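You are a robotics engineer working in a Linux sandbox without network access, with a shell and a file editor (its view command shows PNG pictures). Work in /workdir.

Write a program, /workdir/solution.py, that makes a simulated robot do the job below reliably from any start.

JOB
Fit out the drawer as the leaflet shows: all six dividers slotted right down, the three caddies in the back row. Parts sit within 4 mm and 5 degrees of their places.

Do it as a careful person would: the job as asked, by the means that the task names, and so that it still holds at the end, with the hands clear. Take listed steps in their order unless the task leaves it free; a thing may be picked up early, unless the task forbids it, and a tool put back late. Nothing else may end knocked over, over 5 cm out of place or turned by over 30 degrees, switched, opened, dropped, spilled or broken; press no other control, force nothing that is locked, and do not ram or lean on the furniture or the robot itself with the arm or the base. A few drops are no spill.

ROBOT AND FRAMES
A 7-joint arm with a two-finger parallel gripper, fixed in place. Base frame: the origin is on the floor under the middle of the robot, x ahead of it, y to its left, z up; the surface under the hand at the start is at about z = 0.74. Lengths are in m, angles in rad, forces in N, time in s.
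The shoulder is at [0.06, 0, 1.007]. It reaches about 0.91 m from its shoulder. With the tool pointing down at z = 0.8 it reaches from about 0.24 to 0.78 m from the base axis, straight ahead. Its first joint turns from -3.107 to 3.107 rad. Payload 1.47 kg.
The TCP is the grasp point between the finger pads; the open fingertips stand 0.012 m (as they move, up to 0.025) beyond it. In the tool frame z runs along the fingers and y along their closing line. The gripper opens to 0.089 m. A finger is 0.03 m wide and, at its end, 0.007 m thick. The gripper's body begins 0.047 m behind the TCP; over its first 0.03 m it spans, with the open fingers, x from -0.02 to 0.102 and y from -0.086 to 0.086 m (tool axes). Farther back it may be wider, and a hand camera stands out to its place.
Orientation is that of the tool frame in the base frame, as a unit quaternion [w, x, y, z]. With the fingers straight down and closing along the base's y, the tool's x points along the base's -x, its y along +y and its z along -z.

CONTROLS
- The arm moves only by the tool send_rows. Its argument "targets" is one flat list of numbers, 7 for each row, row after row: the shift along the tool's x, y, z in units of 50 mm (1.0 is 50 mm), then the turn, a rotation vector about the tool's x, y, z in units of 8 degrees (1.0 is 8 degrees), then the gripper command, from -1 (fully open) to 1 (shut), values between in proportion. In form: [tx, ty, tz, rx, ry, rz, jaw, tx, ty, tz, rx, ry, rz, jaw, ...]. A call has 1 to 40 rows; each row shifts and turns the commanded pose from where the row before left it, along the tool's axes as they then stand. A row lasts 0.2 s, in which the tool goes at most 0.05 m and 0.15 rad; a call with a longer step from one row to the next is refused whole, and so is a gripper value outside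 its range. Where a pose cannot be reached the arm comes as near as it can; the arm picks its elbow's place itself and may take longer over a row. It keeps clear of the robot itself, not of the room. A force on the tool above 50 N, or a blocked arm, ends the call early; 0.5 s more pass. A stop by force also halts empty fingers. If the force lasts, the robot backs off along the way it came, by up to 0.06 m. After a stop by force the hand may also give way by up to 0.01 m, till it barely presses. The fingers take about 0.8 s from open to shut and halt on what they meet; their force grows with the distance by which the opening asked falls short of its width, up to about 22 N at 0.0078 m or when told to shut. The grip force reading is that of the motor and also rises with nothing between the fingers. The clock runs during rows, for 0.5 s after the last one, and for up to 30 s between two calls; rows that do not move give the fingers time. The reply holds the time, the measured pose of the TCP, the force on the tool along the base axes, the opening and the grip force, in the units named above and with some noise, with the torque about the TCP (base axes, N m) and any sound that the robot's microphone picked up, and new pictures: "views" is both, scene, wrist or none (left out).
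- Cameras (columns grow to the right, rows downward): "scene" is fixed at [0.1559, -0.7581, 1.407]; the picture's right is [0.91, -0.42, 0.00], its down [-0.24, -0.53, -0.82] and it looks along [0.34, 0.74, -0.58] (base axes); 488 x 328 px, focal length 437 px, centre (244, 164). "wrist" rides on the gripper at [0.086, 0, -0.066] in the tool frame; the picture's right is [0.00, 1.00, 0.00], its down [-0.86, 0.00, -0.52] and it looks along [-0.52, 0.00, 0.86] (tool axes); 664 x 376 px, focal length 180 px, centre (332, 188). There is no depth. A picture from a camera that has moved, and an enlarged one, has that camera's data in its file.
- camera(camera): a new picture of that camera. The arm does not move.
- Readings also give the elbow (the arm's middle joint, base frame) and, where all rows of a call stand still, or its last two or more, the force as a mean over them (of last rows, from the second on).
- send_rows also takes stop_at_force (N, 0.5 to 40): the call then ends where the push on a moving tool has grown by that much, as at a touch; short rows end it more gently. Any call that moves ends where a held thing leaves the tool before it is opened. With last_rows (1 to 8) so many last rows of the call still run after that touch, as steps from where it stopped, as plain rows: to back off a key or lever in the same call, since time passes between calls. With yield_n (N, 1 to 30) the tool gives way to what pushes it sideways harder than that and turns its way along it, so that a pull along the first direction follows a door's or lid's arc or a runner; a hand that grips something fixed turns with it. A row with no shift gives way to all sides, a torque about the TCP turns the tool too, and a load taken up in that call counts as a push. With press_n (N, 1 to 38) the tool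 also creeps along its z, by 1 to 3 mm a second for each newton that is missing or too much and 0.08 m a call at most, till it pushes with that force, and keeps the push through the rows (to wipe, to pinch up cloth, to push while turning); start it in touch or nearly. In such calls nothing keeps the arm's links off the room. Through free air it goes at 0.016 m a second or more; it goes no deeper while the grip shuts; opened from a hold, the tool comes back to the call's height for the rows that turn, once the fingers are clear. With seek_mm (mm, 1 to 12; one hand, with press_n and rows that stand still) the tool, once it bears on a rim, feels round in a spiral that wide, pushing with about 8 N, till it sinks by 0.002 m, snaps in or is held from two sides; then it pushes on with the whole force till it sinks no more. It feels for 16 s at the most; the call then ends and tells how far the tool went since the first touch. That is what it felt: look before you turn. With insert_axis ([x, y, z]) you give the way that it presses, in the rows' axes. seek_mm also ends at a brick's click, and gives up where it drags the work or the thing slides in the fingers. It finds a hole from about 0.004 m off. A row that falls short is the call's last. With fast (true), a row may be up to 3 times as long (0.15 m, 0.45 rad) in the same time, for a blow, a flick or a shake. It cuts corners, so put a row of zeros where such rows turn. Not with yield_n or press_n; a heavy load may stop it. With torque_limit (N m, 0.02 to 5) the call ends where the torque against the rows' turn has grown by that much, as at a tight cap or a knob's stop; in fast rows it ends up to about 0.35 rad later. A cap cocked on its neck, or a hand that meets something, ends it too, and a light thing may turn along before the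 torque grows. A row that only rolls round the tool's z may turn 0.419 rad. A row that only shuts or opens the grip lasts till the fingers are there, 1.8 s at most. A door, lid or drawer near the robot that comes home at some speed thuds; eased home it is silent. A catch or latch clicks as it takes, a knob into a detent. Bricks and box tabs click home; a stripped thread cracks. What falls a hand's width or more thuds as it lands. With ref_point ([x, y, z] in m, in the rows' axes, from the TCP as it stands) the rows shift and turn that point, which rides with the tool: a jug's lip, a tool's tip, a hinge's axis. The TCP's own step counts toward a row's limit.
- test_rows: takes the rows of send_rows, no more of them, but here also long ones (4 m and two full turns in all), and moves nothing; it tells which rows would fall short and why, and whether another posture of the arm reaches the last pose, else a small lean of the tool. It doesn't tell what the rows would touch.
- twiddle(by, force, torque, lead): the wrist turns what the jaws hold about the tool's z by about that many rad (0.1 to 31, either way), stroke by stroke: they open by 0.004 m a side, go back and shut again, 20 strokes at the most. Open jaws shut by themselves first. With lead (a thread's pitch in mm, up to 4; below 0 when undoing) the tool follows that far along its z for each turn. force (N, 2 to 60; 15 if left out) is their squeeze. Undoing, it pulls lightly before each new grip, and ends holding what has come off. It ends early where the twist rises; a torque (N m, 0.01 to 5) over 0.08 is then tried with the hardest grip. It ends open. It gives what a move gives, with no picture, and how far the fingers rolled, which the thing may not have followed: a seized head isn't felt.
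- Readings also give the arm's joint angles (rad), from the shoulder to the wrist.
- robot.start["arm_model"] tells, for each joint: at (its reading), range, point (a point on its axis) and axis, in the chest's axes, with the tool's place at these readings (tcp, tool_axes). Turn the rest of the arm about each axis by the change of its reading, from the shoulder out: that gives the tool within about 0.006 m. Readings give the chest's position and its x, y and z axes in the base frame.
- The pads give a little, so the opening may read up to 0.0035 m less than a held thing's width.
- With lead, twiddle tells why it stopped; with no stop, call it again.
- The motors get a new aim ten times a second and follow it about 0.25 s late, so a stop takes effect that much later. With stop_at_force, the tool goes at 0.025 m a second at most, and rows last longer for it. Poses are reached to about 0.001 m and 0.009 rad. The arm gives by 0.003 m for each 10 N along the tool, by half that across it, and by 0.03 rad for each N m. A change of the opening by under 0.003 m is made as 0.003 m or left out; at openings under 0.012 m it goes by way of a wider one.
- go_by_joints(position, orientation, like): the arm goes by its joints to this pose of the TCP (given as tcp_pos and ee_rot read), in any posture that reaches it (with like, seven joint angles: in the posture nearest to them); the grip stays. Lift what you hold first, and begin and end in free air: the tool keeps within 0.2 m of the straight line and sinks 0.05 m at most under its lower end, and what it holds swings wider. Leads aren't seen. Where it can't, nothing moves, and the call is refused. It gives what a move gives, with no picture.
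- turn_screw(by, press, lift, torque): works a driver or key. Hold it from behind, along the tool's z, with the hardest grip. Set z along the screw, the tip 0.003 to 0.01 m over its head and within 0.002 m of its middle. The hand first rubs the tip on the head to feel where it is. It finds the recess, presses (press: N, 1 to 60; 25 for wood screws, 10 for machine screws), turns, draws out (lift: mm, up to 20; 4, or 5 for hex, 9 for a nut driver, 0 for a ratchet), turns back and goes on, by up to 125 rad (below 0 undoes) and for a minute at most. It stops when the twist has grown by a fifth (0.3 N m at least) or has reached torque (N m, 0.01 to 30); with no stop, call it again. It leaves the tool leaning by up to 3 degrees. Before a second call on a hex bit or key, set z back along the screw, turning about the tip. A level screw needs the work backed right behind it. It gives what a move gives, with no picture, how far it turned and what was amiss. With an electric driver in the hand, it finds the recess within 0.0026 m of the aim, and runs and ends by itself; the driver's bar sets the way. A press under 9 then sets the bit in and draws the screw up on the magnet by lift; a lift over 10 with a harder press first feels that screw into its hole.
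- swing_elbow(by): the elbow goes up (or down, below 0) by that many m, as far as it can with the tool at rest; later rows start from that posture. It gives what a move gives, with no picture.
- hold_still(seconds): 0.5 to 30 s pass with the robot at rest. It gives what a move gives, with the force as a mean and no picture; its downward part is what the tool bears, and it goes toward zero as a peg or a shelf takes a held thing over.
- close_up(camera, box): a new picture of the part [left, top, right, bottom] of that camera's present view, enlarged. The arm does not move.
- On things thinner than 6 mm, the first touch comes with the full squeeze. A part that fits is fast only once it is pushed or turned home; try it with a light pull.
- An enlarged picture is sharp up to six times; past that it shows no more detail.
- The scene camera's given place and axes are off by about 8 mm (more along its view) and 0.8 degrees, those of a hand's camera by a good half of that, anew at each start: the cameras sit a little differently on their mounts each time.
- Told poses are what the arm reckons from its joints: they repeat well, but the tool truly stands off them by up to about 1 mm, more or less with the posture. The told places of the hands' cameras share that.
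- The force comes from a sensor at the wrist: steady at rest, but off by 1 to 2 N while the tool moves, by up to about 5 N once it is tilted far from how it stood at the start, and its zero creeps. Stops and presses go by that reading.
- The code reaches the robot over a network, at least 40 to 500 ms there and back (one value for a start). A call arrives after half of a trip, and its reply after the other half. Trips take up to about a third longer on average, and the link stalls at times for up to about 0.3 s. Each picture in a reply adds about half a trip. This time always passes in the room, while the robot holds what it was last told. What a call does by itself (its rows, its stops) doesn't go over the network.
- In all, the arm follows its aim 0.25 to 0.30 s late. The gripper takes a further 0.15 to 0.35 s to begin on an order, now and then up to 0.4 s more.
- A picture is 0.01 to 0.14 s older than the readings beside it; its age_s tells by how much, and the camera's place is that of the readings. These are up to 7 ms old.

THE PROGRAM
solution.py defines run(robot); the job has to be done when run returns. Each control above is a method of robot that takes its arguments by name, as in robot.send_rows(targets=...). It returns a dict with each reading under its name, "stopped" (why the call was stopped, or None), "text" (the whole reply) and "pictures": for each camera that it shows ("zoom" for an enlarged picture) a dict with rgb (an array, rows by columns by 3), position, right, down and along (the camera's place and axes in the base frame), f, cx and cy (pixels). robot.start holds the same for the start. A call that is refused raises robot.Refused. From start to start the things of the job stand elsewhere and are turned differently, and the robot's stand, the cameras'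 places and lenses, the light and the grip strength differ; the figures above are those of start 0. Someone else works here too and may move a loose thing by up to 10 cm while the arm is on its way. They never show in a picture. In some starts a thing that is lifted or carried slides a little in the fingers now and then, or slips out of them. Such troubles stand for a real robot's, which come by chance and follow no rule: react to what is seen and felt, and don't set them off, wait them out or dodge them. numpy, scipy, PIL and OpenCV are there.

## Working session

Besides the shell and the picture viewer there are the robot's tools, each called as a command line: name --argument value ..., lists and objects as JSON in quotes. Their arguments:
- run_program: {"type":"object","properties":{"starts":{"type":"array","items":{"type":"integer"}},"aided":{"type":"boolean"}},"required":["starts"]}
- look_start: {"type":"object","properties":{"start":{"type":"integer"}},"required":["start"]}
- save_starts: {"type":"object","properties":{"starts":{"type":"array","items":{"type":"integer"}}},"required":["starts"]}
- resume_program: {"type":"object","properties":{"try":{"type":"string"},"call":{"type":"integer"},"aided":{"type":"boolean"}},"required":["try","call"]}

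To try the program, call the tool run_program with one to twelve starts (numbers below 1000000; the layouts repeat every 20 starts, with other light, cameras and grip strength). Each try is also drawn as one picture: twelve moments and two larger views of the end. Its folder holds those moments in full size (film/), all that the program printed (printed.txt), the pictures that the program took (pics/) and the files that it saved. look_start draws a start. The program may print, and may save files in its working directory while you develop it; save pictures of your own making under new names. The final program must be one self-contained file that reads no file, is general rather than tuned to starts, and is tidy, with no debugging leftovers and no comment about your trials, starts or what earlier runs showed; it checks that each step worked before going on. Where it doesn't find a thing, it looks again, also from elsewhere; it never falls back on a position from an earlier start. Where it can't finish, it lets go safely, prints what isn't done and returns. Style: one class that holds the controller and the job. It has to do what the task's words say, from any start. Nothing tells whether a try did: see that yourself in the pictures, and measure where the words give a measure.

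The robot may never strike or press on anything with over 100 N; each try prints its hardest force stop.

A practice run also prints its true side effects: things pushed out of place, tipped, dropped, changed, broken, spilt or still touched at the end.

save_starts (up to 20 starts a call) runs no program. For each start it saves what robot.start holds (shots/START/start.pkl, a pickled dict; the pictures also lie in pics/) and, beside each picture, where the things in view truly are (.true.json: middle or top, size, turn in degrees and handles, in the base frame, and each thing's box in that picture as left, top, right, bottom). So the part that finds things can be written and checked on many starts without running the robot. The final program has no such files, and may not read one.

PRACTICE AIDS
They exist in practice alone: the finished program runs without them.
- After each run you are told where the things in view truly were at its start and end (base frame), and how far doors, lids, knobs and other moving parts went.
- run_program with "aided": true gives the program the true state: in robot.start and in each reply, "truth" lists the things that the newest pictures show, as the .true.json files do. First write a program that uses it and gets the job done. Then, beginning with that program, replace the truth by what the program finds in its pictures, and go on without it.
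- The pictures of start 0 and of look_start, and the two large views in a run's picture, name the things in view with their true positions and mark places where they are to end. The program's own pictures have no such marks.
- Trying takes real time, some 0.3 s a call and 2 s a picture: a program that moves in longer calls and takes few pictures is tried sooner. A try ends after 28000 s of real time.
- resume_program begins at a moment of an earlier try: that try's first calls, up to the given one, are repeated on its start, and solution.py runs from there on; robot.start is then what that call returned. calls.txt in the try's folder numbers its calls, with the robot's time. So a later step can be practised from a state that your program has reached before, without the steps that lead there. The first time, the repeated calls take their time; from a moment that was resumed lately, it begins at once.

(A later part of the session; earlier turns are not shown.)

```bash
cd /workdir; sed -n 1,520p dev/job.py
```

```text
# ---------------------------------------------------------------- the job

CAMERA_IN_TOOL = pose((0.0863, 0, -0.066)) @ pose(turn=(0, -0.5439, 0)) @ pose(turn=(0, 0, np.pi / 2))
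PICTURE = np.array([664, 376])
ROW_UNITS = np.array([50 * MM] * 3 + [8 * DEG] * 3)
ROW_RESOLUTION = np.array([0.1 * MM] * 3 + [0.01 * DEG] * 3)
OPEN = 0.018
RELEASE = 0.012
CARRY = 0.11
NEAREST, REACH = 0.27, 0.63
MAX_TILT = 61 * DEG
ATTEMPTS = 20
WOOD = np.array([-0.28, -0.28])
CALIBRATION_POSES = [(0, 0, 0.25, 0, 0), (0, 0.18, 0.22, 0, 15), (0, 0, 0.22, 70, 10), (-0.03, 0, 0.18, 0, 35),
                     (0, 0, 0.22, -70, 10), (0, -0.18, 0.22, 0, 15)]
WORK_AREA = (0.16, 0.33)
BOARD_ENDS = (-0.311, 0.283)
GROUND = np.array([[(-0.186, 0.163), BOARD_ENDS, (-0.1, 0)], [(-1, 1), (-1, 1), (-0.1, -BOARD)]])
SLIDE_STEP = 0.003
CLOTH_TOP = 0.045
LEAFLET_FOOT, LEAFLET_HEIGHT = 0.18, 0.28
LOOKOUTS = [(0, 0.235), (0, -0.235), (0, 0.33), (0, -0.33), (0.15, 0), (-0.15, 0)]

# Where a part can be left in between, in the drawer's frame: standing on a wall, or on two crossing dividers.
WALLS = [upright((0.02, 0.144, RIM)), upright((0.02, -0.144, RIM)), upright((0.124, 0, RIM), np.pi / 2),
         upright((-0.124, 0, RIM), np.pi / 2)]
CROSSING = upright((0, COLUMN, FLOOR + HEIGHT))

# Where a divider can lie flat on the drawer and on what is in it by then: x, y, z, yaw and the bed's fall to the back.
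BEDS = {
    LONG.name: [(-0.058, 0.112, 0.0735, 32, 0.063), (0.07, 0.09, RIM, -45, 0)],
    FULL.name: [(-0.005, COLUMN, 0.0722, 0, 0.046), (-0.03, 0, RIM, 90, 0)],
    MIDDLE.name: [(-0.075, 0.033, 0.0715, 32, 0.118), (-0.035, 0, FLOOR + HEIGHT, 50, 0)],
    SHORT.name: [(ROW / 2, COLUMN, FLOOR + HEIGHT, 0, 0)],
}


class Job:
    """The robot's controller and the job. A RuntimeError spoils one attempt; a LookupError ends the job."""

    def __init__(self, robot):
        self.robot = robot
        self.take(robot.start)
        self.aim = self.tool.copy()
        self.jaw = -1.0
        self.fell_short = False
        self.shoulder = np.array(robot.start["chest position"]) + robot.start["arm_model"]["point"][0]
        self.focal = robot.start["pictures"]["wrist"]["f"]
        self.mount = np.eye(4)
        self.board = self.drawer = None
        self.holders = []
        self.parts = [Record(shape=shape, pose=None, lost=True, stand=None, place=place, done=False, tint=WOOD, tried=[], presses=0)
                      for shape, place in STEPS]
        self.held = None

    # ------------------------------------------------------------ moving

    def take(self, reply):
        w, x, y, z = reply["ee_rot"]
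        self.reply, self.tool = reply, pose(reply["tcp_pos"], Rotation.from_quat([x, y, z, w]).as_rotvec())

    def bearing(self, T):
        return np.arctan2(T[1, 3] - self.shoulder[1], T[0, 3] - self.shoulder[0])

    def wrist_angle(self, T):
        return wrap(heading_of(T) - self.bearing(T))

    def stretch(self, tools):
        """How far the wrist is from the shoulder at each of the tool poses."""
        offset = tools[..., :3, 3] - 0.247 * tools[..., :3, 2] - self.shoulder
        along = (offset * tools[..., :3, 2]).sum(-1)
        return np.hypot(along, np.linalg.norm(np.cross(offset, tools[..., :3, 2]), axis=-1) - 0.076)

    def path(self, goals, step=0.035, turn_step=0.12):
        """Poses through the goals. The tool turns the way that doesn't wind up the wrist."""
        poses = [goals[0]]
        for a, b in zip(goals, goals[1:]):
            turn = self.wrist_angle(b) - self.wrist_angle(a) + wrap(self.bearing(b) - self.bearing(a))
            rest, shift = untwist(inverse(upright((0, 0, 0), turn) @ a) @ b)[3:], b[:3, 3] - a[:3, 3]
            count = int(max(np.linalg.norm(shift) / step, (abs(turn) + np.linalg.norm(rest)) / turn_step)) + 1
            for k in np.arange(1, count + 1) / count:
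                poses.append(upright((0, 0, 0), k * turn) @ a @ pose(turn=k * rest))
                poses[-1][:3, 3] = a[:3, 3] + k * shift
        return poses

    def rows(self, poses):
        """The rows through the poses. Each makes up for the rounding of the one before."""
        now, targets = poses[0], []
        for goal in poses[1:]:
            step = np.round(untwist(inverse(now) @ goal) / ROW_RESOLUTION) * ROW_RESOLUTION
            now, targets = now @ twist(step), targets + (step / ROW_UNITS).tolist() + [self.jaw]
        return targets

    def reachable(self, *goals):
        try:
            reply = self.robot.test_rows(targets=self.rows(self.path([self.aim, *goals], 0.25, 0.5)))
        except self.robot.Refused:
            return False
        trace('    test_rows', reply['text'][:90].replace('\n', ' ')) #dbg
        return "every row is in reach" in reply["text"]

    def move(self, *goals, step=0.035, **options):
        """Goes through the goals; tells whether nothing stopped it."""
        poses = self.path([self.aim, *goals], step)
        for first in range(0, len(poses) - 1, 40):
            leg = poses[first:first + 41]
            self.take(self.robot.send_rows(targets=self.rows(leg), views="none", **options))
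            self.aim = self.tool.copy() if self.reply["stopped"] or "out of reach" in self.reply["text"] else leg[-1]
            if self.reply["stopped"]:
                return False
        return True

    def travel(self, *goals, **options):
        """Goes through free air and makes sure that it got there."""
        if not self.move(*goals, **options):
            self.fell_short = "robot's body" in self.reply["stopped"]
            raise RuntimeError(self.reply["stopped"])
        if not self.is_at(goals[-1]):
            trace('  late', untwist(inverse(goals[-1]) @ self.tool) * 1000) #dbg
            self.take(self.robot.hold_still(seconds=1.0))
        if not self.is_at(goals[-1]):
            trace('  short', untwist(inverse(goals[-1]) @ self.tool) * 1000, np.array(self.reply['joint angles'])) #dbg
            self.aim, self.fell_short = self.tool.copy(), True
            raise RuntimeError("the arm fell short")
        self.aim = self.aim @ twist(0.2 * untwist(inverse(goals[-1]) @ self.tool))

    def is_at(self, T):
        miss = np.abs(untwist(inverse(T) @ self.tool))
        return miss[:3].max() < 4 * MM and miss[3:].max() < 0.04

    def leaflet_top(self, points):
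        """For each point, up to which height it might meet the leaflet, which leans back behind the board."""
        return self.board[2, 3] + np.minimum(2 * (apply(inverse(self.board), points)[..., 0] - LEAFLET_FOOT), LEAFLET_HEIGHT)

    def route(self, start, end, load=None):
        """The way from start to end on which the hand, and a part that it holds, pass over everything."""
        points = hand_points(OPEN)[::7]
        if load:
            points = np.r_[points, apply(load.pose, load.part.shape.edges[:, 0])]
        top = max(heights(thing.shape, thing.pose).max() for thing in self.things(load and load.part))
        swept = np.array([apply(raised(T, -T[2, 3]), points) for T in self.path([start, end], 0.1, 0.2)])
        height = (np.maximum(top + (0.03 if load else 0.045), self.leaflet_top(swept)) - swept[..., 2]).max()
        return [raised(T, max(height - T[2, 3], 0)) for T in (start, end)] + [end]

    def go_over(self, T):
        self.travel(*self.route(self.aim, T, self.held))

    def go_by_joints(self, T):
        x, y, z, w = Rotation.from_matrix(T[:3, :3]).as_quat()
        like = [float(q) for q in (self.bearing(T), -0.2, 0, 2.0, 0, 1.3, -self.wrist_angle(T))]
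        self.take(self.robot.go_by_joints(position=T[:3, 3].tolist(), orientation=[w, x, y, z], like=like))
        self.aim = self.tool.copy()

    def unwind(self):
        """Brings the arm back to its usual posture, high up and near its base, where the hand has room to swing."""
        trace('! unwind', self.reply['time'], np.array(self.reply['joint angles'])) #dbg
        home = upright((0, 0, TABLE_Z + 0.33), self.bearing(self.board)) @ hand_down((0.4, 0, 0), 0, 20 * DEG)
        self.move(raised(self.aim, max(TABLE_Z + 0.25 - self.aim[2, 3], 0)), home)
        self.go_by_joints(home)
        self.fell_short = False

    def grip(self, opening):
        self.jaw = float(1 - 2 * opening / FULL_OPENING)
        self.take(self.robot.send_rows(targets=[0.0] * 6 + [self.jaw], views="none"))

    # ------------------------------------------------------------ looking

    def view_of(self, picture, on_hand=True):
        axes = np.array([picture[key] for key in ("right", "down", "along")]).T
        told = pose(picture["position"], Rotation.from_matrix(axes).as_rotvec())
        tool = told @ inverse(CAMERA_IN_TOOL)
        return Record(image=cv2.GaussianBlur(picture["rgb"].astype(np.float32), (0, 0), 0.7), told=told, tool=tool,
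                      camera=told @ self.mount if on_hand else told, focal=picture["f"],
                      centre=np.array([picture["cx"], picture["cy"]]) - 0.5,
                      bodies=[(hand_boxes(self.reply["opening"]), tool)] * on_hand)

    def look(self, box=None):
        if box is None:
            return self.view_of(self.robot.camera(camera="wrist")["pictures"]["wrist"])
        return self.view_of(self.robot.close_up(camera="wrist", box=[int(b) for b in box])["pictures"]["zoom"])

    def look_at(self, points):
        """An enlarged picture of the part of the view that the points take up."""
        wide = Record(camera=self.tool @ CAMERA_IN_TOOL @ self.mount, focal=self.focal, centre=PICTURE / 2)
        pixels = np.clip(project(wide, points)[0], 0, PICTURE)
        middle, half = (pixels.max(0) + pixels.min(0)) / 2, (pixels.max(0) - pixels.min(0)) / 2 + 12
        half = PICTURE * np.clip((half / PICTURE).max(), 0.15, 0.5)
        middle = np.clip(middle, half, PICTURE - half)
        return self.look(np.r_[middle - half, middle + half])

    def go_to_see(self, eye, heading):
        """Puts the camera at eye, or as near to it as the reach allows."""
        inward = upright((0, 0, 0), self.bearing(pose(eye)))[:3, 0] * -0.01
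        steps, leans = np.array(list(product(range(-12, 25), range(15, 56, 5)))).T
        tools = np.array([hand_down(eye + k * inward, heading, lean * DEG) for k, lean in zip(steps, leans)]) @ pose(-CAMERA_IN_TOOL[:3, 3])
        beyond = np.maximum(self.stretch(tools) - REACH, NEAREST - np.linalg.norm(tools[:, :2, 3], axis=1))
        self.go_over(tools[np.argmin(leans + 4 * np.abs(steps) + 1e5 * np.maximum(beyond, 0))])

    def views_round(self, spot):
        """Three pictures of the spot's surroundings, from different places."""
        frame, views = upright(spot, self.bearing(pose(spot))), []
        for x, y in ((-0.03, 0), (0.04, -0.08), (0.04, 0.08)):
            eye = apply(frame, np.array((x, y, 0.24)))
            self.go_to_see(eye, self.bearing(pose(eye)))
            views.append(self.look_at(apply(frame, np.array([(-0.14, 0, 0), (0.14, 0, 0), (0, -0.2, 0), (0, 0.2, 0)]))))
        return views

    def things(self, *but):
        """The drawer, the holders on its board and the parts whose places are known."""
        parts = [part for part in self.parts if not part.lost and not any(part is other for other in but)]
        return [Record(shape=DRAWER, pose=self.drawer)] + self.holders + parts

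    # ------------------------------------------------------------ finding the drawer and the parts

    def drawer_guesses(self):
        for name, picture in self.robot.start["pictures"].items():
            yield spot_drawer(self.view_of(picture, on_hand=name == "wrist"))
        height = self.robot.start["tcp_pos"][2]
        for bearing in np.array((0, 45, -45, 90, -90)) * DEG:
            self.go_by_joints(upright((0, 0, height), bearing) @ hand_down((0.4, 0, 0), 0, 30 * DEG))
            yield spot_drawer(self.look())

    def find_drawer(self):
        """Finds the drawer, and from six looks at it where the hand's camera truly sits."""
        for guess in self.drawer_guesses():
            if guess.support < 0.6:
                continue
            frame = upright((*guess.pose[:2, 3], TABLE_Z + BOARD), self.bearing(guess.pose))
            views, sightings = [], []
            for k, (x, y, z, turn, lean) in enumerate(CALIBRATION_POSES):
                T = frame @ hand_down((x, y, z), turn * DEG, lean * DEG)
                if k:
                    self.move(T)
                else:
                    self.go_by_joints(T)
                view = self.look()
                seen = spot_drawer(view)
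                if seen.support > 0.65 and np.linalg.norm(seen.pose[:3, 3] - frame[:3, 3]) < 0.08:
                    views.append(view)
                    sightings.append(seen)
                elif not k:
                    break
            if len(views) >= 4:
                mount, drawer, quality = solve_mount(views, sightings)
                trace('cal', len(views), round(quality, 2), untwist(mount) * 1000, untwist(drawer) * 1000) #dbg
                if quality > 0.7:
                    self.mount, self.board, self.drawer = mount, drawer, drawer
                    return
        raise LookupError("the drawer is nowhere to be seen")

    def follow_drawer(self, views, guess=None):
        """Brings the poses of the drawer and of the parts in it up to date; tells whether the views show it.

        The drawer is loose, and the arm's reckoning is off by a different amount in each posture.
        """
        dividers = [part for part in self.parts if part.shape is not CADDY]
        shape, merged = (DIVIDED, dividers) if all(part.done for part in dividers) else (DRAWER, [])
        bodies = bodies_of(self.things(self.held and self.held.part, *merged)[1:])
        bodies += [(self.held.part.shape.boxes, self.held_pose())] if self.held else []
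        offset = inverse(self.board) @ (self.drawer if guess is None else guess)
        guess = self.board @ upright((*offset[:2, 3], 0), yaw_of(offset))
        guess = snap(views, shape, guess, bodies, {0: span(0.006, MM), 1: span(0.006, MM), 2: span(0.004, MM)}, np.eye(4))
        seen = fit(views, shape, guess, bodies, SLIDING)
        if seen.error[:3].max() > 0.6 * MM:
            seen = fit(views, shape, self.drawer, bodies, STILL)
        trace('    drawer', untwist(inverse(self.board) @ seen.pose) * 1000, '%.2f %d' % (seen.support, seen.count), seen.error[:3] * 1000) #dbg
        if seen.support < 0.65 or seen.count < 80:
            return False
        self.drawer = seen.pose
        for part in self.parts:
            if part.done:
                part.pose = self.drawer @ part.place
        return True

    def aim_at_drawer(self):
        """Checks the grip and sees where the drawer is, both through the same camera at the same moment."""
        views = self.check_grip(), self.look()
        if not self.follow_drawer(views):
            guess = spot_drawer(views[1])
            if not guess.support or not self.follow_drawer(views, guess.pose):
                raise RuntimeError("the drawer can't be made out")
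< truncated lines 284-297 >
...t in missing if part.lost and part.shape is seen.shape)
                part.pose, part.stand, part.lost = seen.pose, seen.pose, False
                part.tint = np.median(tints(views, part.shape, part.pose, bodies_of(found)), axis=0)
                if part.shape is not CADDY:
                    self.holders.append(Record(shape=holder_shape(part.shape), pose=part.pose))
                trace('found', seen.shape.name, untwist(inverse(self.drawer) @ seen.pose) * 1000, '%.2f' % seen.support, part.tint) #dbg

    def inspect(self, part):
        """Looks at the part from both sides, with the hand turned as it will grip; tells whether the part is there."""
        shape, views, plan, heading = part.shape, [], self.plan(part), yaw_of(part.pose)
        if plan:
            heading = heading_of(part.pose @ plan.grasp)
        elif np.cos(heading - self.bearing(part.pose)) < 0:
            heading += np.pi
        for side in (-1, 1):
            self.go_to_see(apply(upright(middle_of(part), heading), np.array((0.3 * shape.length, side * 0.05, 0.2))), heading)
            views.append(self.look_at(apply(part.pose, shape.points)))
        self.follow_drawer(views)
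        others = self.things(part)
        grids = {0: span(0.005, MM), 1: span(0.005, MM), 2: span(0.004, MM)}
        guess = snap(views, shape, part.pose, bodies_of(others), grids, np.eye(4))
        seen = refine(views, shape, guess, others, FREE, flips(shape), doubt=0.8)
        trace('  joints', np.array(self.reply['joint angles'])) #dbg
        trace('  inspect', untwist(inverse(part.pose) @ seen.pose) * 1000, '%.2f %d' % (seen.support, seen.count), 'at', untwist(inverse(self.drawer) @ seen.pose)[:3] * 1000, 'tilt', round(tilt_of(seen.pose) / DEG)) #dbg
        part.lost = seen.support < 0.65
        if not part.lost:
            part.pose = seen.pose
        return not part.lost

    def search(self, part):
        """Finds a part that fell or was moved: first round where it last was, then all round the drawer."""
        spots = self.lookouts()
        if part.pose is not None:
            last = np.r_[middle_of(part)[:2], self.drawer[2, 3] + HEIGHT / 2]
            spots = [last] + sorted(spots, key=lambda spot: np.linalg.norm(spot - last))
        for spot in spots:
            views = self.views_round(spot)
            self.follow_things(views)
            self.note = (part.shape.name, spot) #dbg
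            known = self.things()
            found = [seen for level in (0, FLOOR, -BOARD)
                     for seen in find_standing(views, spot, [part.shape], known, self.drawer[2, 3] + level)]
            found += find_fallen(views, spot, part, known)
            trace('  search', ['%.2f %d %.2f' % (f.support, f.merit, novelty(views, f)) for f in found][:5]) #dbg
            for seen in sorted(found, key=lambda seen: -novelty(views, seen))[:1]:
                part.pose = seen.pose
                if self.inspect(part):
                    return
        raise LookupError(f"the {part.shape.name} is nowhere to be seen")

    def follow_things(self, views):
        """Brings up to date the poses of the drawer and the loose parts, as far as the views show them."""
        self.follow_drawer(views)
        for part in self.parts:
            if not part.lost and not part.done:
                seen = fit(views, part.shape, part.pose, bodies_of(self.things(part)), NUDGED, (3 * MM, 2 * MM, MM))
                if seen.support > 0.7 and seen.count > len(part.shape.points) / 2:
                    part.pose = seen.pose

    # ------------------------------------------------------------ planning

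    def clear(self, tool, opening, things, floor, margin=MM):
        """Whether the hand has room at that pose."""
        points = apply(tool, hand_points(opening))
        return points[:, 2].min() > floor and not inside(points, bodies_of(things), margin).any()

    def within_reach(self, tools):
        """Whether the arm reaches each of the tool poses and the way to it from above."""
        ways = np.array([tools, backed(tools, BACK), backed(tools, BACK)])
        ways[2, ..., 2, 3] = self.drawer[2, 3] + 0.16
        return self.stretch(ways).max(0) < REACH

    def promising(self, tools, openings, things):
        """A quick first test of many tool poses, by their tilt, their reach and a few of the hand's points."""
        passed = (tools[:, 2, 2] < -np.cos(MAX_TILT)) & self.within_reach(tools)
        for opening, stride in product(np.unique(openings[passed]), (101, 23)):
            group = np.flatnonzero(passed & (openings == opening))
            points = hand_points(opening)[::stride] @ tools[group, :3, :3].transpose(0, 2, 1) + tools[group, None, :3, 3]
            hits = inside(points.reshape(-1, 3), bodies_of(things), MM).reshape(points.shape[:2])
            passed[group] = ~(hits | (points[..., 2] < TABLE_Z)).any(1)
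        return passed

    def fingertips_at(self, point, yaw):
        """The tool poses within reach that put the shut fingertips at the point, square to the yaw, best first."""
        tools = [backed(hand_down(point, yaw + k * np.pi / 2, lean * DEG), FINGERTIP) for lean in (0, 15, 30, 45) for k in range(4)]
        tools.sort(key=lambda T: T[2, 2] + 0.02 * self.wrist_angle(T) ** 2)
        return filter(self.within_reach, tools)

    def plan(self, part):
        """For a part that stands: the tool's pose on it and which way round it is to go in. None if there is no way."""
        shape, place, options, floor = part.shape, part.place, [], self.drawer[2, 3]
        if tilt_of(part.pose) > 15 * DEG:
            return None
        turns = [np.eye(4)] + [HALF_TURN] * (not shape.cut_end)
        for lean, side, along, turn in product((0, 10, 20, 30, 40, 45), turns, (0, 0.021, 0.03)[:1 + 2 * (shape is MIDDLE)], turns):
            grasp = side @ hand_down((along, 0, shape.height - shape.grip_depth), 0, lean * DEG)
            tools = part.pose @ grasp, self.drawer @ place @ turn @ grasp
            stretch = max(self.stretch(raised(T, height)) for T in tools for height in (0, CARRY))
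            cost = lean + 1000 * along + 5000 * max(stretch - REACH, 0) + 3 * sum(self.wrist_angle(T) ** 2 for T in tools)
            options.append((cost, grasp, place @ turn, tools))
        for cost, grasp, goal, (take, put) in sorted(options, key=lambda option: option[0]):
            if self.clear(take, OPEN, self.things(), floor) and self.clear(put, OPEN, self.things(part), floor):
                sys._getframe(1).f_code.co_name == 'do_step' and trace('  plan', shape.name, round(cost), untwist(grasp)[:3] * 1000, 'lean', round(np.arccos(-grasp[2, 2]) / DEG)) #dbg
                return Record(grasp=grasp, goal=goal)
        return None

    def resting_places(self, part):
        """Where a part may be left: upright, or lying ready to be turned again. It may be let go of at a slope."""
        shape, turns, level = part.shape, (np.eye(4), HALF_TURN), [np.eye(4)]
        stands = [(other.shape, other.stand) for other in self.parts if other.stand is not None]
        gaps = [stand @ pose((side * (0.064 - shape.length / 2), 0, 0)) for kind, stand in stands if kind is LONG for side in (-1, 1)]
        if shape is CADDY:
            spots = gaps + [stand for kind, stand in stands if kind is CADDY] + [self.drawer @ CROSSING]
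            sides = [pose(turn=(0, turn, 0)) @ pose((0, 0, -shape.rim / 2)) for turn in (-np.pi / 2, np.pi / 2)]
            options = product([spot @ upright((0, 0, 0), k * np.pi / 2) for spot in spots for k in range(4)], level + sides, level)
        else:
            flat = pose(turn=(-np.pi / 2, 0, 0)) @ pose((0, 0, -HEIGHT / 2))
            beds = [self.drawer @ pose((x, s * y, z), (0, fall, 0)) @ upright((0, 0, 0), s * yaw * DEG)
                    for x, y, z, yaw, fall in BEDS[shape.name] for s in (1, -1)]
            slopes = level + [pose(turn=(-35 * DEG, 0, 0))] + [pose(turn=(0, 35 * DEG, 0))] * (shape is SHORT)
            options = chain(product(gaps + [self.drawer @ wall for wall in WALLS], turns, level),
                            product([bed @ turn for bed in gaps + beds for turn in turns], flat @ turns, slopes))
        for spot, way, slope in options:
            ends, begins = (spot @ raised(T, -heights(shape, T).min()) for T in (way, slope @ way))
            is_free = not inside(apply(raised(ends, 2 * MM), shape.skin), bodies_of(self.things(part)), MM).any()
            if is_free and apart(shape, ends, part.pose) > 0.02:
                yield Record(shape=shape, pose=begins, settled=ends, is_upright=tilt_of(ends) < 0.1)

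    def has_way(self, tool, opening, width, part):
        """Whether a tilted hand can come to that pose, shut to the width and leave, keeping off cloths and the leaflet."""
        body = apply(tool, hand_points(opening)[hand_points(opening)[:, 2] < -0.047])
        if (body[:, 2] < np.maximum(self.board[2, 3] + 0.03, self.leaflet_top(body))).any():
            return False
        floor, others = min(self.board[2, 3], heights(part.shape, part.pose).min()), self.things(part)
        ways = [backed(tool, d) for d in (0, 0.015, 0.03, BACK)] + [raised(backed(tool, BACK), h) for h in (0.02, 0.05)]
        return (all(self.clear(T, opening, others + [part], floor) for T in ways)
                and all(self.clear(tool, round(gap, 3), others, floor) for gap in np.arange(width, opening, 0.015))
                and all(self.clear(raised(tool, h), opening, others, floor) for h in (0.01, 0.025, 0.05)))

    def in_cloth(self, tools):
        """For each tool pose, how deep the fingertips dip into the room beyond the board's ends, where the shirts lie."""
        _, y, z, _ = (inverse(self.board) @ tools @ (0, 0, FINGERTIP, 1)).T
        return np.where((y < BOARD_ENDS[0] + 0.015) | (y > BOARD_ENDS[1] - 0.015), np.maximum(CLOTH_TOP - z, 0), 0)

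    @contextmanager
    def supposing(self, part, T):
        """Lets plans be made as if the part stood at T."""
        actual, part.pose = part.pose, T
        yield
        part.pose = actual

    def rescues(self, part, last=False, shunned=()):
        """Holds on a part that lies awkwardly, each with a place to leave it; the best come first.

        Places from which the job can go on are preferred. The last rescue of a series keeps clear of the shirts and
        leaves the part upright. The places keep well away from the shunned things.
        """
        holds, others, options = holds_on(part.shape.pinches), self.things(part), []
        takes = part.pose @ np.array([hold.approach for hold in holds])
        kept = np.flatnonzero(self.promising(takes, np.array([hold.opening for hold in holds]), others + [part]))
        if not len(kept):
            return
        holds, takes = [holds[k] for k in kept], takes[kept]
        grasps, costs, widths = (np.array([getattr(hold, key) for hold in holds]) for key in ("grasp", "cost", "width"))
        costs += [30 * np.sum([resembles(take, before) for before in part.tried]) for take in takes]
        rests = [rest for rest in self.resting_places(part) if (rest.is_upright or not last) and not is_near(rest, shunned)]
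        for n, rest in enumerate(rests):
            puts = rest.pose @ grasps
            tilts = np.arccos(np.clip(-np.array([takes, puts])[..., 2, 2], -1, 1))
            dips = self.in_cloth(takes) + self.in_cloth(puts)
            totals = costs + 100 * tilt_of(rest.pose) + 200 * rest.pose[2, 3] - 150 + 25 * (tilts ** 2).sum(0) + 4000 * dips
            passed = self.promising(puts, widths + RELEASE, others) & (last * dips == 0)
            options += [(totals[k], k, n) for k in np.flatnonzero(passed)]

        @lru_cache(None)
        def can_take(k):
            return self.has_way(takes[k], holds[k].opening, widths[k], part)

        @lru_cache(None)
        def leads_on(n):
            with self.supposing(part, rests[n].settled):
                return bool(self.plan(part) if rests[n].is_upright else next(self.rescues(part, True), None))

        for wanted, (cost, k, n) in product((True,) if last else (True, False), sorted(options)):
            if can_take(k) and leads_on(n) == wanted:
                with self.supposing(part, rests[n].pose):
                    can_put = self.has_way(part.pose @ grasps[k], widths[k] + RELEASE, widths[k], part)
                if can_put:
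                    self.cost = cost + 1000 * (not wanted) #dbg
                    yield holds[k], rests[n]

    def plan_rescue(self, part, *limits):
        """The best of the rescues that the arm can follow, or None."""
        for hold, rest in islice(self.rescues(part, *limits), 60):
            take, put, load = part.pose @ hold.approach, rest.pose @ hold.grasp, Record(part=part, pose=inverse(hold.grasp))
            if self.reachable(*self.route(self.aim, backed(take, BACK)), take, *self.route(take, put, load)):
                trace('  rescue cost', round(self.cost), 'rest tilt', round(tilt_of(rest.pose) / DEG), untwist(inverse(self.drawer) @ rest.pose)[:3] * 1000, 'w', round(hold.width * 1000), 'open', hold.opening, 'tilts', [round(180 - tilt_of(T) / DEG) for T in (take, put)], 'tcp', hold.grasp[:3, 3] * 1000, 'z', hold.grasp[:3, 2]) #dbg
                return part, hold, rest
        return None

    def plan_room(self, part):
        """For a part that is hemmed in: a rescue that sets the nearest loose neighbour aside, or None."""
        others = [other for other in self.parts if not (other is part or other.done or other.lost) and is_near(other, [part])]
        others.sort(key=lambda other: np.linalg.norm(middle_of(other) - middle_of(part)))
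        return next(filter(None, (self.plan_rescue(other, True, [part]) for other in others)), None)

    def first_stroke(self, part, strokes):
        """The first of the strokes of the shut fingers that has room all along and wasn't tried twice, or None."""
        floor, others = heights(part.shape, part.pose).min(), self.things(part)
        for margin, stroke in product((2.5 * MM, MM), strokes):
            poses = self.path([stroke.start, *stroke.way], 0.012)
            stroke.mark = pose(0.05 * unit((poses[-1] - poses[0])[:3, 3])) @ stroke.start
            if (sum(resembles(stroke.mark, before) for before in part.tried) < 2 and self.has_way(stroke.start, 0, 0, part)
                    and all(self.clear(T, 0, others, floor, margin) and self.stretch(T) < REACH for T in poses)):
                return stroke
        return None

    def pushes(self, part, shift):
        """Strokes that push the part from behind by the shift, best first."""
        frame = upright(middle_of(part), np.arctan2(shift[1], shift[0]))
        rear = apply(inverse(frame) @ part.pose, part.shape.points)[:, 0].min() - 0.02
        low, options = heights(part.shape, part.pose).min(), []
        for aside, height in product(span(0.024, 0.002), (0.003, 0.009, 0.015, 0.022, 0.03, 0.04)):
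            point = np.r_[apply(frame, np.array((rear, aside, 0)))[:2], low + height]
```

```bash
cd /workdir; sed -n 282,298p dev/job.py; echo ......; sed -n 520,854p dev/job.py
```

```text
            if not guess.support or not self.follow_drawer(views, guess.pose):
                raise RuntimeError("the drawer can't be made out")

    def lookouts(self):
        return [apply(self.drawer, np.array((x, y, HEIGHT))) for x, y in LOOKOUTS]

    def survey(self):
        """Looks all round the drawer until every part is found."""
        for spot in self.lookouts():
            missing = [part for part in self.parts if part.lost]
            if not missing:
                return
            views = self.views_round(spot)
            found = find_standing(views, spot, [part.shape for part in missing], self.things(), self.drawer[2, 3])
            for seen in found:
                part = next(part for part in missing if part.lost and part.shape is seen.shape)
                part.pose, part.stand, part.lost = seen.pose, seen.pose, False
......
            point = np.r_[apply(frame, np.array((rear, aside, 0)))[:2], low + height]
            for tool in self.fingertips_at(point, yaw_of(frame)):
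                points = apply(pose(0.015 * unit(shift)) @ tool, hand_points(0))
                touch = apply(inverse(frame), points[inside(points, bodies_of([part]), -1.7 * MM)])
                if len(touch) > 1:
                    cost = np.hypot(touch[:, 1].mean(), touch[:, 2].mean() + 0.01) + 0.05 * tool[2, 2]
                    options.append((cost + 0.003 * self.wrist_angle(tool) ** 2 - 0.002 * np.log(len(touch)), tool))
        return [Record(start=tool, way=[pose(shift + 0.02 * unit(shift)) @ tool], recoil=0.004 * unit(shift), feel={"stop_at_force": 5})
                for _, tool in sorted(options, key=lambda option: option[0])]

    def drags(self, part, motion):
        """Strokes that press on a lying divider and take it along through the motion, best first."""
        if part.shape is CADDY or abs(part.pose[2, 1]) < np.cos(30 * DEG):
            return []
        tools = [T for height in (0.008, 0.013) for T in self.fingertips_at(middle_of(part) + (0, 0, height), yaw_of(part.pose))]
        return [Record(start=T, way=[T] * 5 + [motion @ T], recoil=np.zeros(3), feel={"press_n": 4}) for T in tools if T[2, 2] < -0.8]

    def slides(self, part, way):
        """The poses that the part takes up if it is slid that way step by step, till something stops it."""
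        points = np.concatenate([surface(box, 0.005) for box in part.shape.boxes])
        bodies, track = bodies_of(self.things(part)) + [(GROUND, self.board)], [part.pose]
        middles = [middle_of(part)]
        while len(track) < 4 or (middles[-1] - middles[-4]) @ way > SLIDE_STEP / 2:
            track.append(eased(points, pose(SLIDE_STEP * way - (0, 0, MM)) @ track[-1], bodies))
            middles.append(apply(track[-1], points.mean(0)))
            if (np.abs(apply(inverse(self.board), middles[-1])[:2]) > WORK_AREA).any():
                return track[:-1]
        return track

    def plan_shove(self, part):
        """For a part that the fingers can't get round: the shortest drag or push to where they can, or None."""
        ways = [upright((0, 0, 0), yaw_of(self.board) + k * np.pi / 4)[:3, 0] for k in (0, 4, 2, 6, 1, 3, 5, 7)]
        tracks = [(way, self.slides(part, way)) for way in ways[:8 if self.drags(part, np.eye(4)) else 4]]
        for steps, (way, track) in product((3, 5, 8, 12, 17, 23, 30, 38, 47, 57, 68), tracks):
            shift = steps * SLIDE_STEP * way
            if steps >= len(track):
                continue
            with self.supposing(part, track[steps]):
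                helps = self.plan(part) or next(self.rescues(part), None)
            if helps and (stroke := self.first_stroke(part, self.drags(part, pose(shift))) or self.first_stroke(part, self.pushes(part, shift))):
                trace('  shove', *stroke.feel, self.board[:3, :3].T @ shift * 1000, 'tip', apply(inverse(self.drawer) @ stroke.start, np.array((0, 0, FINGERTIP))) * 1000, 'y', self.board[:3, :3].T @ stroke.start[:3, 1], 'lean', round(180 - tilt_of(stroke.start) / DEG), 'to', apply(inverse(self.drawer), track[steps][:3, 3]) * 1000, round(tilt_of(track[steps]) / DEG)) #dbg
                self.outcome = track[steps] #dbg
                return stroke
        return None

    def plan_upend(self, part):
        """For a short divider flat in a cell: the stroke that stands it on end against the cell's wall, or None.

        The fingertip presses it against the wall and swings it up. If it lies askew, it is first dragged straight.
        """
        x, y, z = apply(inverse(self.drawer), middle_of(part))
        if part.shape is not SHORT or z > FLOOR + THICK or not -0.118 < x < ROW or abs(y) > 0.138:
            return None
        wall, yaw = (-0.118, 0) if part.pose[:3, 0] @ self.drawer[:3, 0] > 0 else (ROW - THICK / 2, np.pi)
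        frame = self.drawer @ upright((wall, 2 * COLUMN * round(y / (2 * COLUMN)), FLOOR), yaw)
        (x, y, _), skew = apply(inverse(frame), middle_of(part)), yaw_of(inverse(frame) @ part.pose)
        if x > SHORT.length / 2 + 0.02 or abs(skew) > 5 * DEG:
            motion = frame @ upright((SHORT.length / 2 + 0.008, 0, 0)) @ inverse(frame @ upright((x, y, 0), skew))
            trace('  shove straight', round(x * 1000), round(y * 1000), round(skew / DEG)) #dbg
            self.outcome = motion @ part.pose #dbg
            return self.first_stroke(part, self.drags(part, motion))
        y += 0.006 * part.pose[:3, 2] @ frame[:3, 1]
        hand = min((hand_down((0.007, y, FINGERTIP), side * np.pi / 2) for side in (-1, 1)), key=lambda T: abs(self.wrist_angle(frame @ T)))
        arc = [(0, x + SHORT.length / 2 + 0.008)] + [(angle, SHORT.length - 0.0025 - 0.003 * np.sin(angle)) for angle in np.arange(0, 97, 4) * DEG]
        start, *way = (frame @ pose((r * np.cos(a) + THICK / 2 * np.sin(a), 0, r * np.sin(a) + THICK / 2 * np.cos(a))) @ hand for a, r in arc)
        trace('  shove upend', round(x * 1000), round(y * 1000), round(skew / DEG)) #dbg
        self.outcome = frame @ pose((0.003, y, SHORT.length / 2), (0, -np.pi / 2, 0)) @ pose(turn=(np.pi / 2, 0, 0)) @ pose((0, 0, -HEIGHT / 2)) #dbg
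        return self.first_stroke(part, [Record(start=start, way=way, recoil=np.zeros(3), feel={"stop_at_force": 25})])

    # ------------------------------------------------------------ handling

    def take_hold(self, part, grasp, width, opening, *way):
        """Goes down the way gently and shuts the fingers on the part."""
        self.grip(opening)
        self.go_over(way[0])
        if not self.move(*way[1:], stop_at_force=6):
            self.travel(way[-2], step=0.01)
            raise RuntimeError(f"the fingers met something on their way to the {part.shape.name}")
        self.held = Record(part=part, origin=part.pose, rest=None, pose=inverse(grasp), width=width, unloaded=self.reply["force"][2])
        self.grip(0)
        if self.reply["opening"] < 0.003:
            raise RuntimeError(f"the fingers didn't shut on the {part.shape.name}")

    def pick_up(self, part, grasp):
        self.take_hold(part, grasp, THICK, OPEN, part.pose @ raised(grasp, BACK), part.pose @ grasp)
        self.held.pose = between_pads(inverse(self.tool) @ part.pose)
        view = self.look(self.grip_box())
        self.held.pose = settle_in_hand(view, part.shape, self.held.pose)
        self.held.seen = see_in_hand(view, part.shape, self.held.pose).pose
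        self.lift(*((0.006, 0.025, 0.06) if self.is_slotted(part) else (0.02,)))
        self.travel(raised(self.aim, max(self.drawer[2, 3] + CARRY - heights(part.shape, self.held_pose()).min(), 0)))
        self.check_grip()

    def lift(self, *stages):
        """Lifts the held part by stages. If weight or width tell that more than the part comes along, puts it back."""
        start, held = self.aim, self.held
        for height in stages:
            if not self.move(raised(start, height), step=0.008):
                raise RuntimeError(self.reply["stopped"])
            trace('    lift', self.reply['opening'], round(held.unloaded - self.reply['force'][2], 1)) #dbg
            is_heavy = held.unloaded - self.reply["force"][2] > 5
            is_amiss = height == stages[-1] and abs(self.reply["opening"] - held.width) > 0.7 * MM + 0.05 * held.width
            if is_heavy or is_amiss:
                self.move(start, step=0.005, **({} if is_heavy else {"stop_at_force": 6}))
                held.part.presses = 0
                self.let_go(self.held_pose())
                raise RuntimeError(f"the {held.part.shape.name} didn't come up freely")

    def press_home(self, part):
        """Presses on the higher end of a part that has stuck in its place; that also frees a wedged divider."""
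        shape, part.presses = part.shape, part.presses + 1
        end = 0 if shape is CADDY else np.copysign(0.35 * shape.length, part.pose[2, 0])
        top = apply(part.pose, np.array((end, 0, shape.height)))
        tool = next(self.fingertips_at(top, yaw_of(part.pose)), None)
        if tool is None:
            raise RuntimeError(f"the {shape.name} is out of reach")
        self.grip(0)
        self.go_over(raised(tool, 0.015))
        self.move(raised(tool, self.drawer[2, 3] + FLOOR + shape.height - top[2] - 0.004), step=0.003, stop_at_force=15)
        self.travel(raised(tool, 0.03))

    def rescue(self, part, hold, rest):
        """Lifts a part that lies awkwardly, to be put down at rest."""
        take = part.pose @ hold.approach
        part.tried.append(take)
        self.take_hold(part, hold.grasp, hold.width, hold.opening, raised(backed(take, BACK), 0.02), backed(take, BACK), take)
        trace('    shut', self.reply['opening'], self.reply['force']) #dbg
        self.lift(0.015, 0.04)
        self.held.rest = rest
        self.look() #dbg

    def shove(self, part, stroke):
        """Moves a part with a stroke of the shut fingers, after which it has to be found again."""
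        part.tried.append(stroke.mark)
        self.grip(0)
        self.go_over(raised(backed(stroke.start, BACK), 0.02))
        if self.move(backed(stroke.start, BACK), stroke.start, stop_at_force=5):
            self.move(*stroke.way, step=0.004, **stroke.feel)
            trace('    stroke', self.reply['force'], self.board[:3, :3].T @ (self.tool - stroke.way[-1])[:3, 3] * 1000) #dbg
            part.pose, part.lost = pose((self.tool - stroke.start)[:3, 3] * (1, 1, 0)) @ part.pose, True
            self.move(pose(-stroke.recoil) @ self.aim)
        self.move(backed(self.aim, BACK), step=0.015)
        self.aim = self.tool.copy()

    def held_pose(self):
        return self.tool @ self.held.pose

    def grip_box(self):
        return (166, 0, 498, 188) if self.held.part.shape.length > 0.15 else (133, 30, 531, 255)

    def check_grip(self):
        """Makes sure that the part still sits in the fingers as it did."""
        shape = self.held.part.shape
        if self.reply["opening"] < 0.003:
            raise RuntimeError(f"the {shape.name} slipped out")
        view = self.look(self.grip_box())
        seen = see_in_hand(view, shape, self.held.seen)
        top = np.array([(x, 0, shape.height) for x in (0, min(shape.length / 2, 0.1) * np.sign(seen.pose[0, 0]))])
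        slide = np.linalg.norm(apply(seen.pose, top) - apply(self.held.seen, top), axis=1).max()
        trace('    grip %.1f %.2f' % (slide * 1000, seen.support), self.true_held()) #dbg
        if slide > 0.0032 or seen.support < 0.65:
            raise RuntimeError(f"the {shape.name} slid in the fingers")
        return view

    def true_held(self): #dbg
        L = [apply(inverse(self.held_pose()), np.array(t['centre'])) * 1000 for t in self.robot.truth or [] if t['name'].endswith(self.held.part.shape.name)] #dbg
        return min(L, key=np.linalg.norm) if L else '' #dbg

    def insert(self, goal):
        """Lowers the held part into its place, wiggling it till it finds the opening.

        A divider goes in one end first and feels for the bottom of that end's groove.
        """
        shape = self.held.part.shape
        half, deep, wiggle = shape.length / 2, RIM - FLOOR, np.arange(1, 11) / 10
        tilt, lead = (0, 0) if shape is CADDY else (0.031, 0.0017)
        swings = (0.0006 + 0.006 * half) * np.array([1, -1] * 4 + [1, 0])

        def at(depth, along, tilt=0.0, aside=0.0, yaw=0.0):
            end = pose((along - half, aside, deep - depth), (0, -tilt, yaw))
            return self.drawer @ goal @ end @ pose((half, 0, 0)) @ inverse(self.held.pose)

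        def offset(x):
            return apply(inverse(self.drawer @ goal) @ self.held_pose(), np.array((x, 0, 0))) - (x, 0, 0)

        def feel(*goals, force=6):
            return self.move(*goals, step=0.0007, stop_at_force=force)

        for along in np.array((0, -1.3, 1.3)) * MM * np.copysign(1, goal[0, 0]):
            for height in (CARRY - RIM, 0.008):
                self.travel(at(-height, along + lead, tilt))
                self.aim_at_drawer()
            self.travel(at(-0.003, along + lead, tilt))
            self.report(goal, 'above') #dbg
            if shape is CADDY:
                feel(*[at(0.009 * t - 0.002, along + 0.0008 * np.cos(25 * t), aside=0.0008 * np.sin(25 * t)) for t in np.linspace(0, 1, 25)])
            else:
                feel(*[at(0.007 * t - 0.003, along + lead, tilt, aside=swing) for t, swing in zip(wiggle, swings)])
                self.report(goal, 'first') #dbg
                feel(at(0.004, along + lead, tilt))
                self.move(at(0.004, along - 0.0022, tilt), step=0.0004, stop_at_force=2.5)
                along = offset(-half)[0] + 0.6 * MM
                self.report(goal, 'pushed') #dbg
                feel(*[at(0.004, along, tilt * (1 - t), yaw=swing / shape.length) for t, swing in zip(wiggle, swings)])
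            self.report(goal, 'wiggled') #dbg
            if feel(at(0.01, along), force=8):
                self.report(goal, 'entered') #dbg
                self.check_grip()
                self.move(at(deep + 0.003, along), step=0.005, stop_at_force=10)
                self.report(goal, 'down') #dbg
                return self.let_go(self.held_pose())
            self.report(goal, 'failed') #dbg
            trace('! entry failed', shape.name, self.reply['time'], round(offset(0)[2] * 1000)) #dbg
            self.lift(0.025)
            self.check_grip()
        raise RuntimeError(f"the {shape.name} doesn't go in")

    def report(self, goal, tag): #dbg
        half = self.held.part.shape.length / 2 #dbg
        P = inverse(self.drawer @ goal) @ self.held_pose(); R = (self.drawer @ goal)[:3, :3] #dbg
        ends = apply(P, np.array([(-half, 0, 0), (half, 0, 0)])) - [(-half, 0, 0), (half, 0, 0)] #dbg
        trace('    %-8s' % tag, 'A', ends[0] * 1000, 'B', ends[1] * 1000, 'F', np.array(self.reply['force']) @ R, 'T', np.array(self.reply['wrist_torque']) @ R) #dbg

    def state(self): #dbg
        return dict(note=getattr(self, 'note', None), held=self.held and (self.held.part.shape.name, self.held.pose), parts=[(p.shape.name, None if p.lost else p.pose) for p in self.parts], tool=self.tool) #dbg

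    def let_go(self, where):
        self.grip(min(self.reply["opening"] + RELEASE, FULL_OPENING))
        self.held.part.pose, self.held = where, None
        self.travel(backed(self.aim, BACK), step=0.015)

    def parking_place(self):
        """Where to stand a part that has slid in the fingers: where it came from, or else on a wall of the drawer."""
        held, now = self.held, self.held_pose()
        if apart(held.part.shape, raised(held.origin, now[2, 3] - held.origin[2, 3]), now) < 0.02:
            return held.origin
        spots = [rest.pose for rest in self.resting_places(held.part) if rest.is_upright] + [held.origin] * (held.part.shape is CADDY)
        return min(spots, default=held.origin,
                   key=lambda T: apart(held.part.shape, T, now) + 50 * max(self.stretch(T @ inverse(held.pose)) - REACH, 0))

    def put_down(self):
        """Leaves the hand empty."""
        if self.held and self.reply["opening"] < 0.003:
            self.held.part.pose, self.held.part.lost, self.held = self.held_pose(), True, None
        if self.held:
            rest, self.held.rest = self.held.rest, None
            spot = rest.pose if rest else self.parking_place()
            tool = spot @ inverse(self.held.pose)
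            self.go_over(raised(tool, BACK))
            self.move(raised(tool, -0.012), step=0.005, stop_at_force=8)
            trace('    set down', untwist(inverse(spot) @ self.held_pose())[:3] * 1000, self.reply['opening'], self.reply['force']) #dbg
            self.let_go(rest.settled if rest else spot)
        if abs(self.reply["opening"] - OPEN) > 0.004:
            self.grip(OPEN)

    # ------------------------------------------------------------ the steps

    def is_within(self, part, limits):
        """Whether no corner of the part is farther from its place than the limits, along, across and up."""
        corners = part.shape.edges[:, 0]
        gaps = [np.abs(apply(inverse(self.drawer @ part.place @ twin) @ part.pose, corners) - corners).max(0)
                for twin in [np.eye(4)] + [HALF_TURN] * (not part.shape.cut_end)]
        limits[2] < 0.01 and trace('  home?', min(gaps, key=np.max) * 1000) #dbg
        return any((gap < limits).all() for gap in gaps)

    def is_home(self, part):
        """Whether the part is down in its place. The grooves hide a divider's ends, and also keep them right."""
        return self.is_within(part, (0.006, 0.0035, 0.0025))

    def is_slotted(self, part):
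        """Whether the part is in its place, though perhaps not down."""
        return self.is_within(part, (0.01, 0.005, 0.052))

    def do_step(self, shape, place):
        """Puts the nearest spare part of that shape in its place, and sees that it is there."""
        part = min((part for part in self.parts if part.shape is shape and not part.done),
                   key=lambda part: np.inf if part.pose is None else np.linalg.norm(middle_of(part) - (self.drawer @ place)[:3, 3]))
        part.place = place
        reason = "it keeps slipping"
        for _ in range(ATTEMPTS):
            try:
                if self.fell_short:
                    self.unwind()
                self.put_down()
                if abs(self.reply["joint angles"][4]) > np.pi / 2:
                    self.unwind()
                if part.lost or not self.inspect(part):
                    self.search(part)
                if self.is_home(part):
                    part.done, part.pose = True, self.drawer @ place
                    return
                if self.is_slotted(part) and part.presses < 3:
                    trace('! press', shape.name, self.reply['time']) #dbg
                    self.press_home(part)
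                elif plan := self.plan(part):
                    part.presses = 0
                    self.pick_up(part, plan.grasp)
                    self.insert(plan.goal)
                elif plan := self.plan_rescue(part):
                    self.rescue(*plan)
                elif plan := self.plan_upend(part) or self.plan_shove(part):
                    self.shove(part, plan)
                elif plan := self.plan_room(part):
                    self.rescue(*plan)
                else:
                    raise LookupError(f"the fingers can't get at the {shape.name}")
            except (RuntimeError, self.robot.Refused) as trouble:
                reason = trouble
                trace('! trouble', self.reply['time'], shape.name, str(trouble)[:80]) #dbg
        raise LookupError(f"the {shape.name} could not be put in: {reason}")

    def withdraw(self):
        """Leaves what the hand holds on something firm and lifts the hand clear."""
        with suppress(RuntimeError, self.robot.Refused):
            self.put_down()
        with suppress(RuntimeError, self.robot.Refused):
            if self.held:
                self.move(raised(self.aim, -0.2), stop_at_force=5)
                self.let_go(self.held_pose())
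            self.move(raised(self.aim, max(TABLE_Z + 0.2 - self.aim[2, 3], 0)))

    def run(self):
        done = 0
        try:
            self.find_drawer()
            self.grip(OPEN)
            with suppress(RuntimeError):
                self.survey()
            for shape, place in STEPS:
                self.do_step(shape, place)
                done += 1
            print("All six dividers and three caddies are in their places.")
        except (LookupError, self.robot.Refused) as trouble:
            self.withdraw()
            print(f"Stopped: {trouble}. Not put in: {', '.join(shape.name for shape, _ in STEPS[done:])}.")
```

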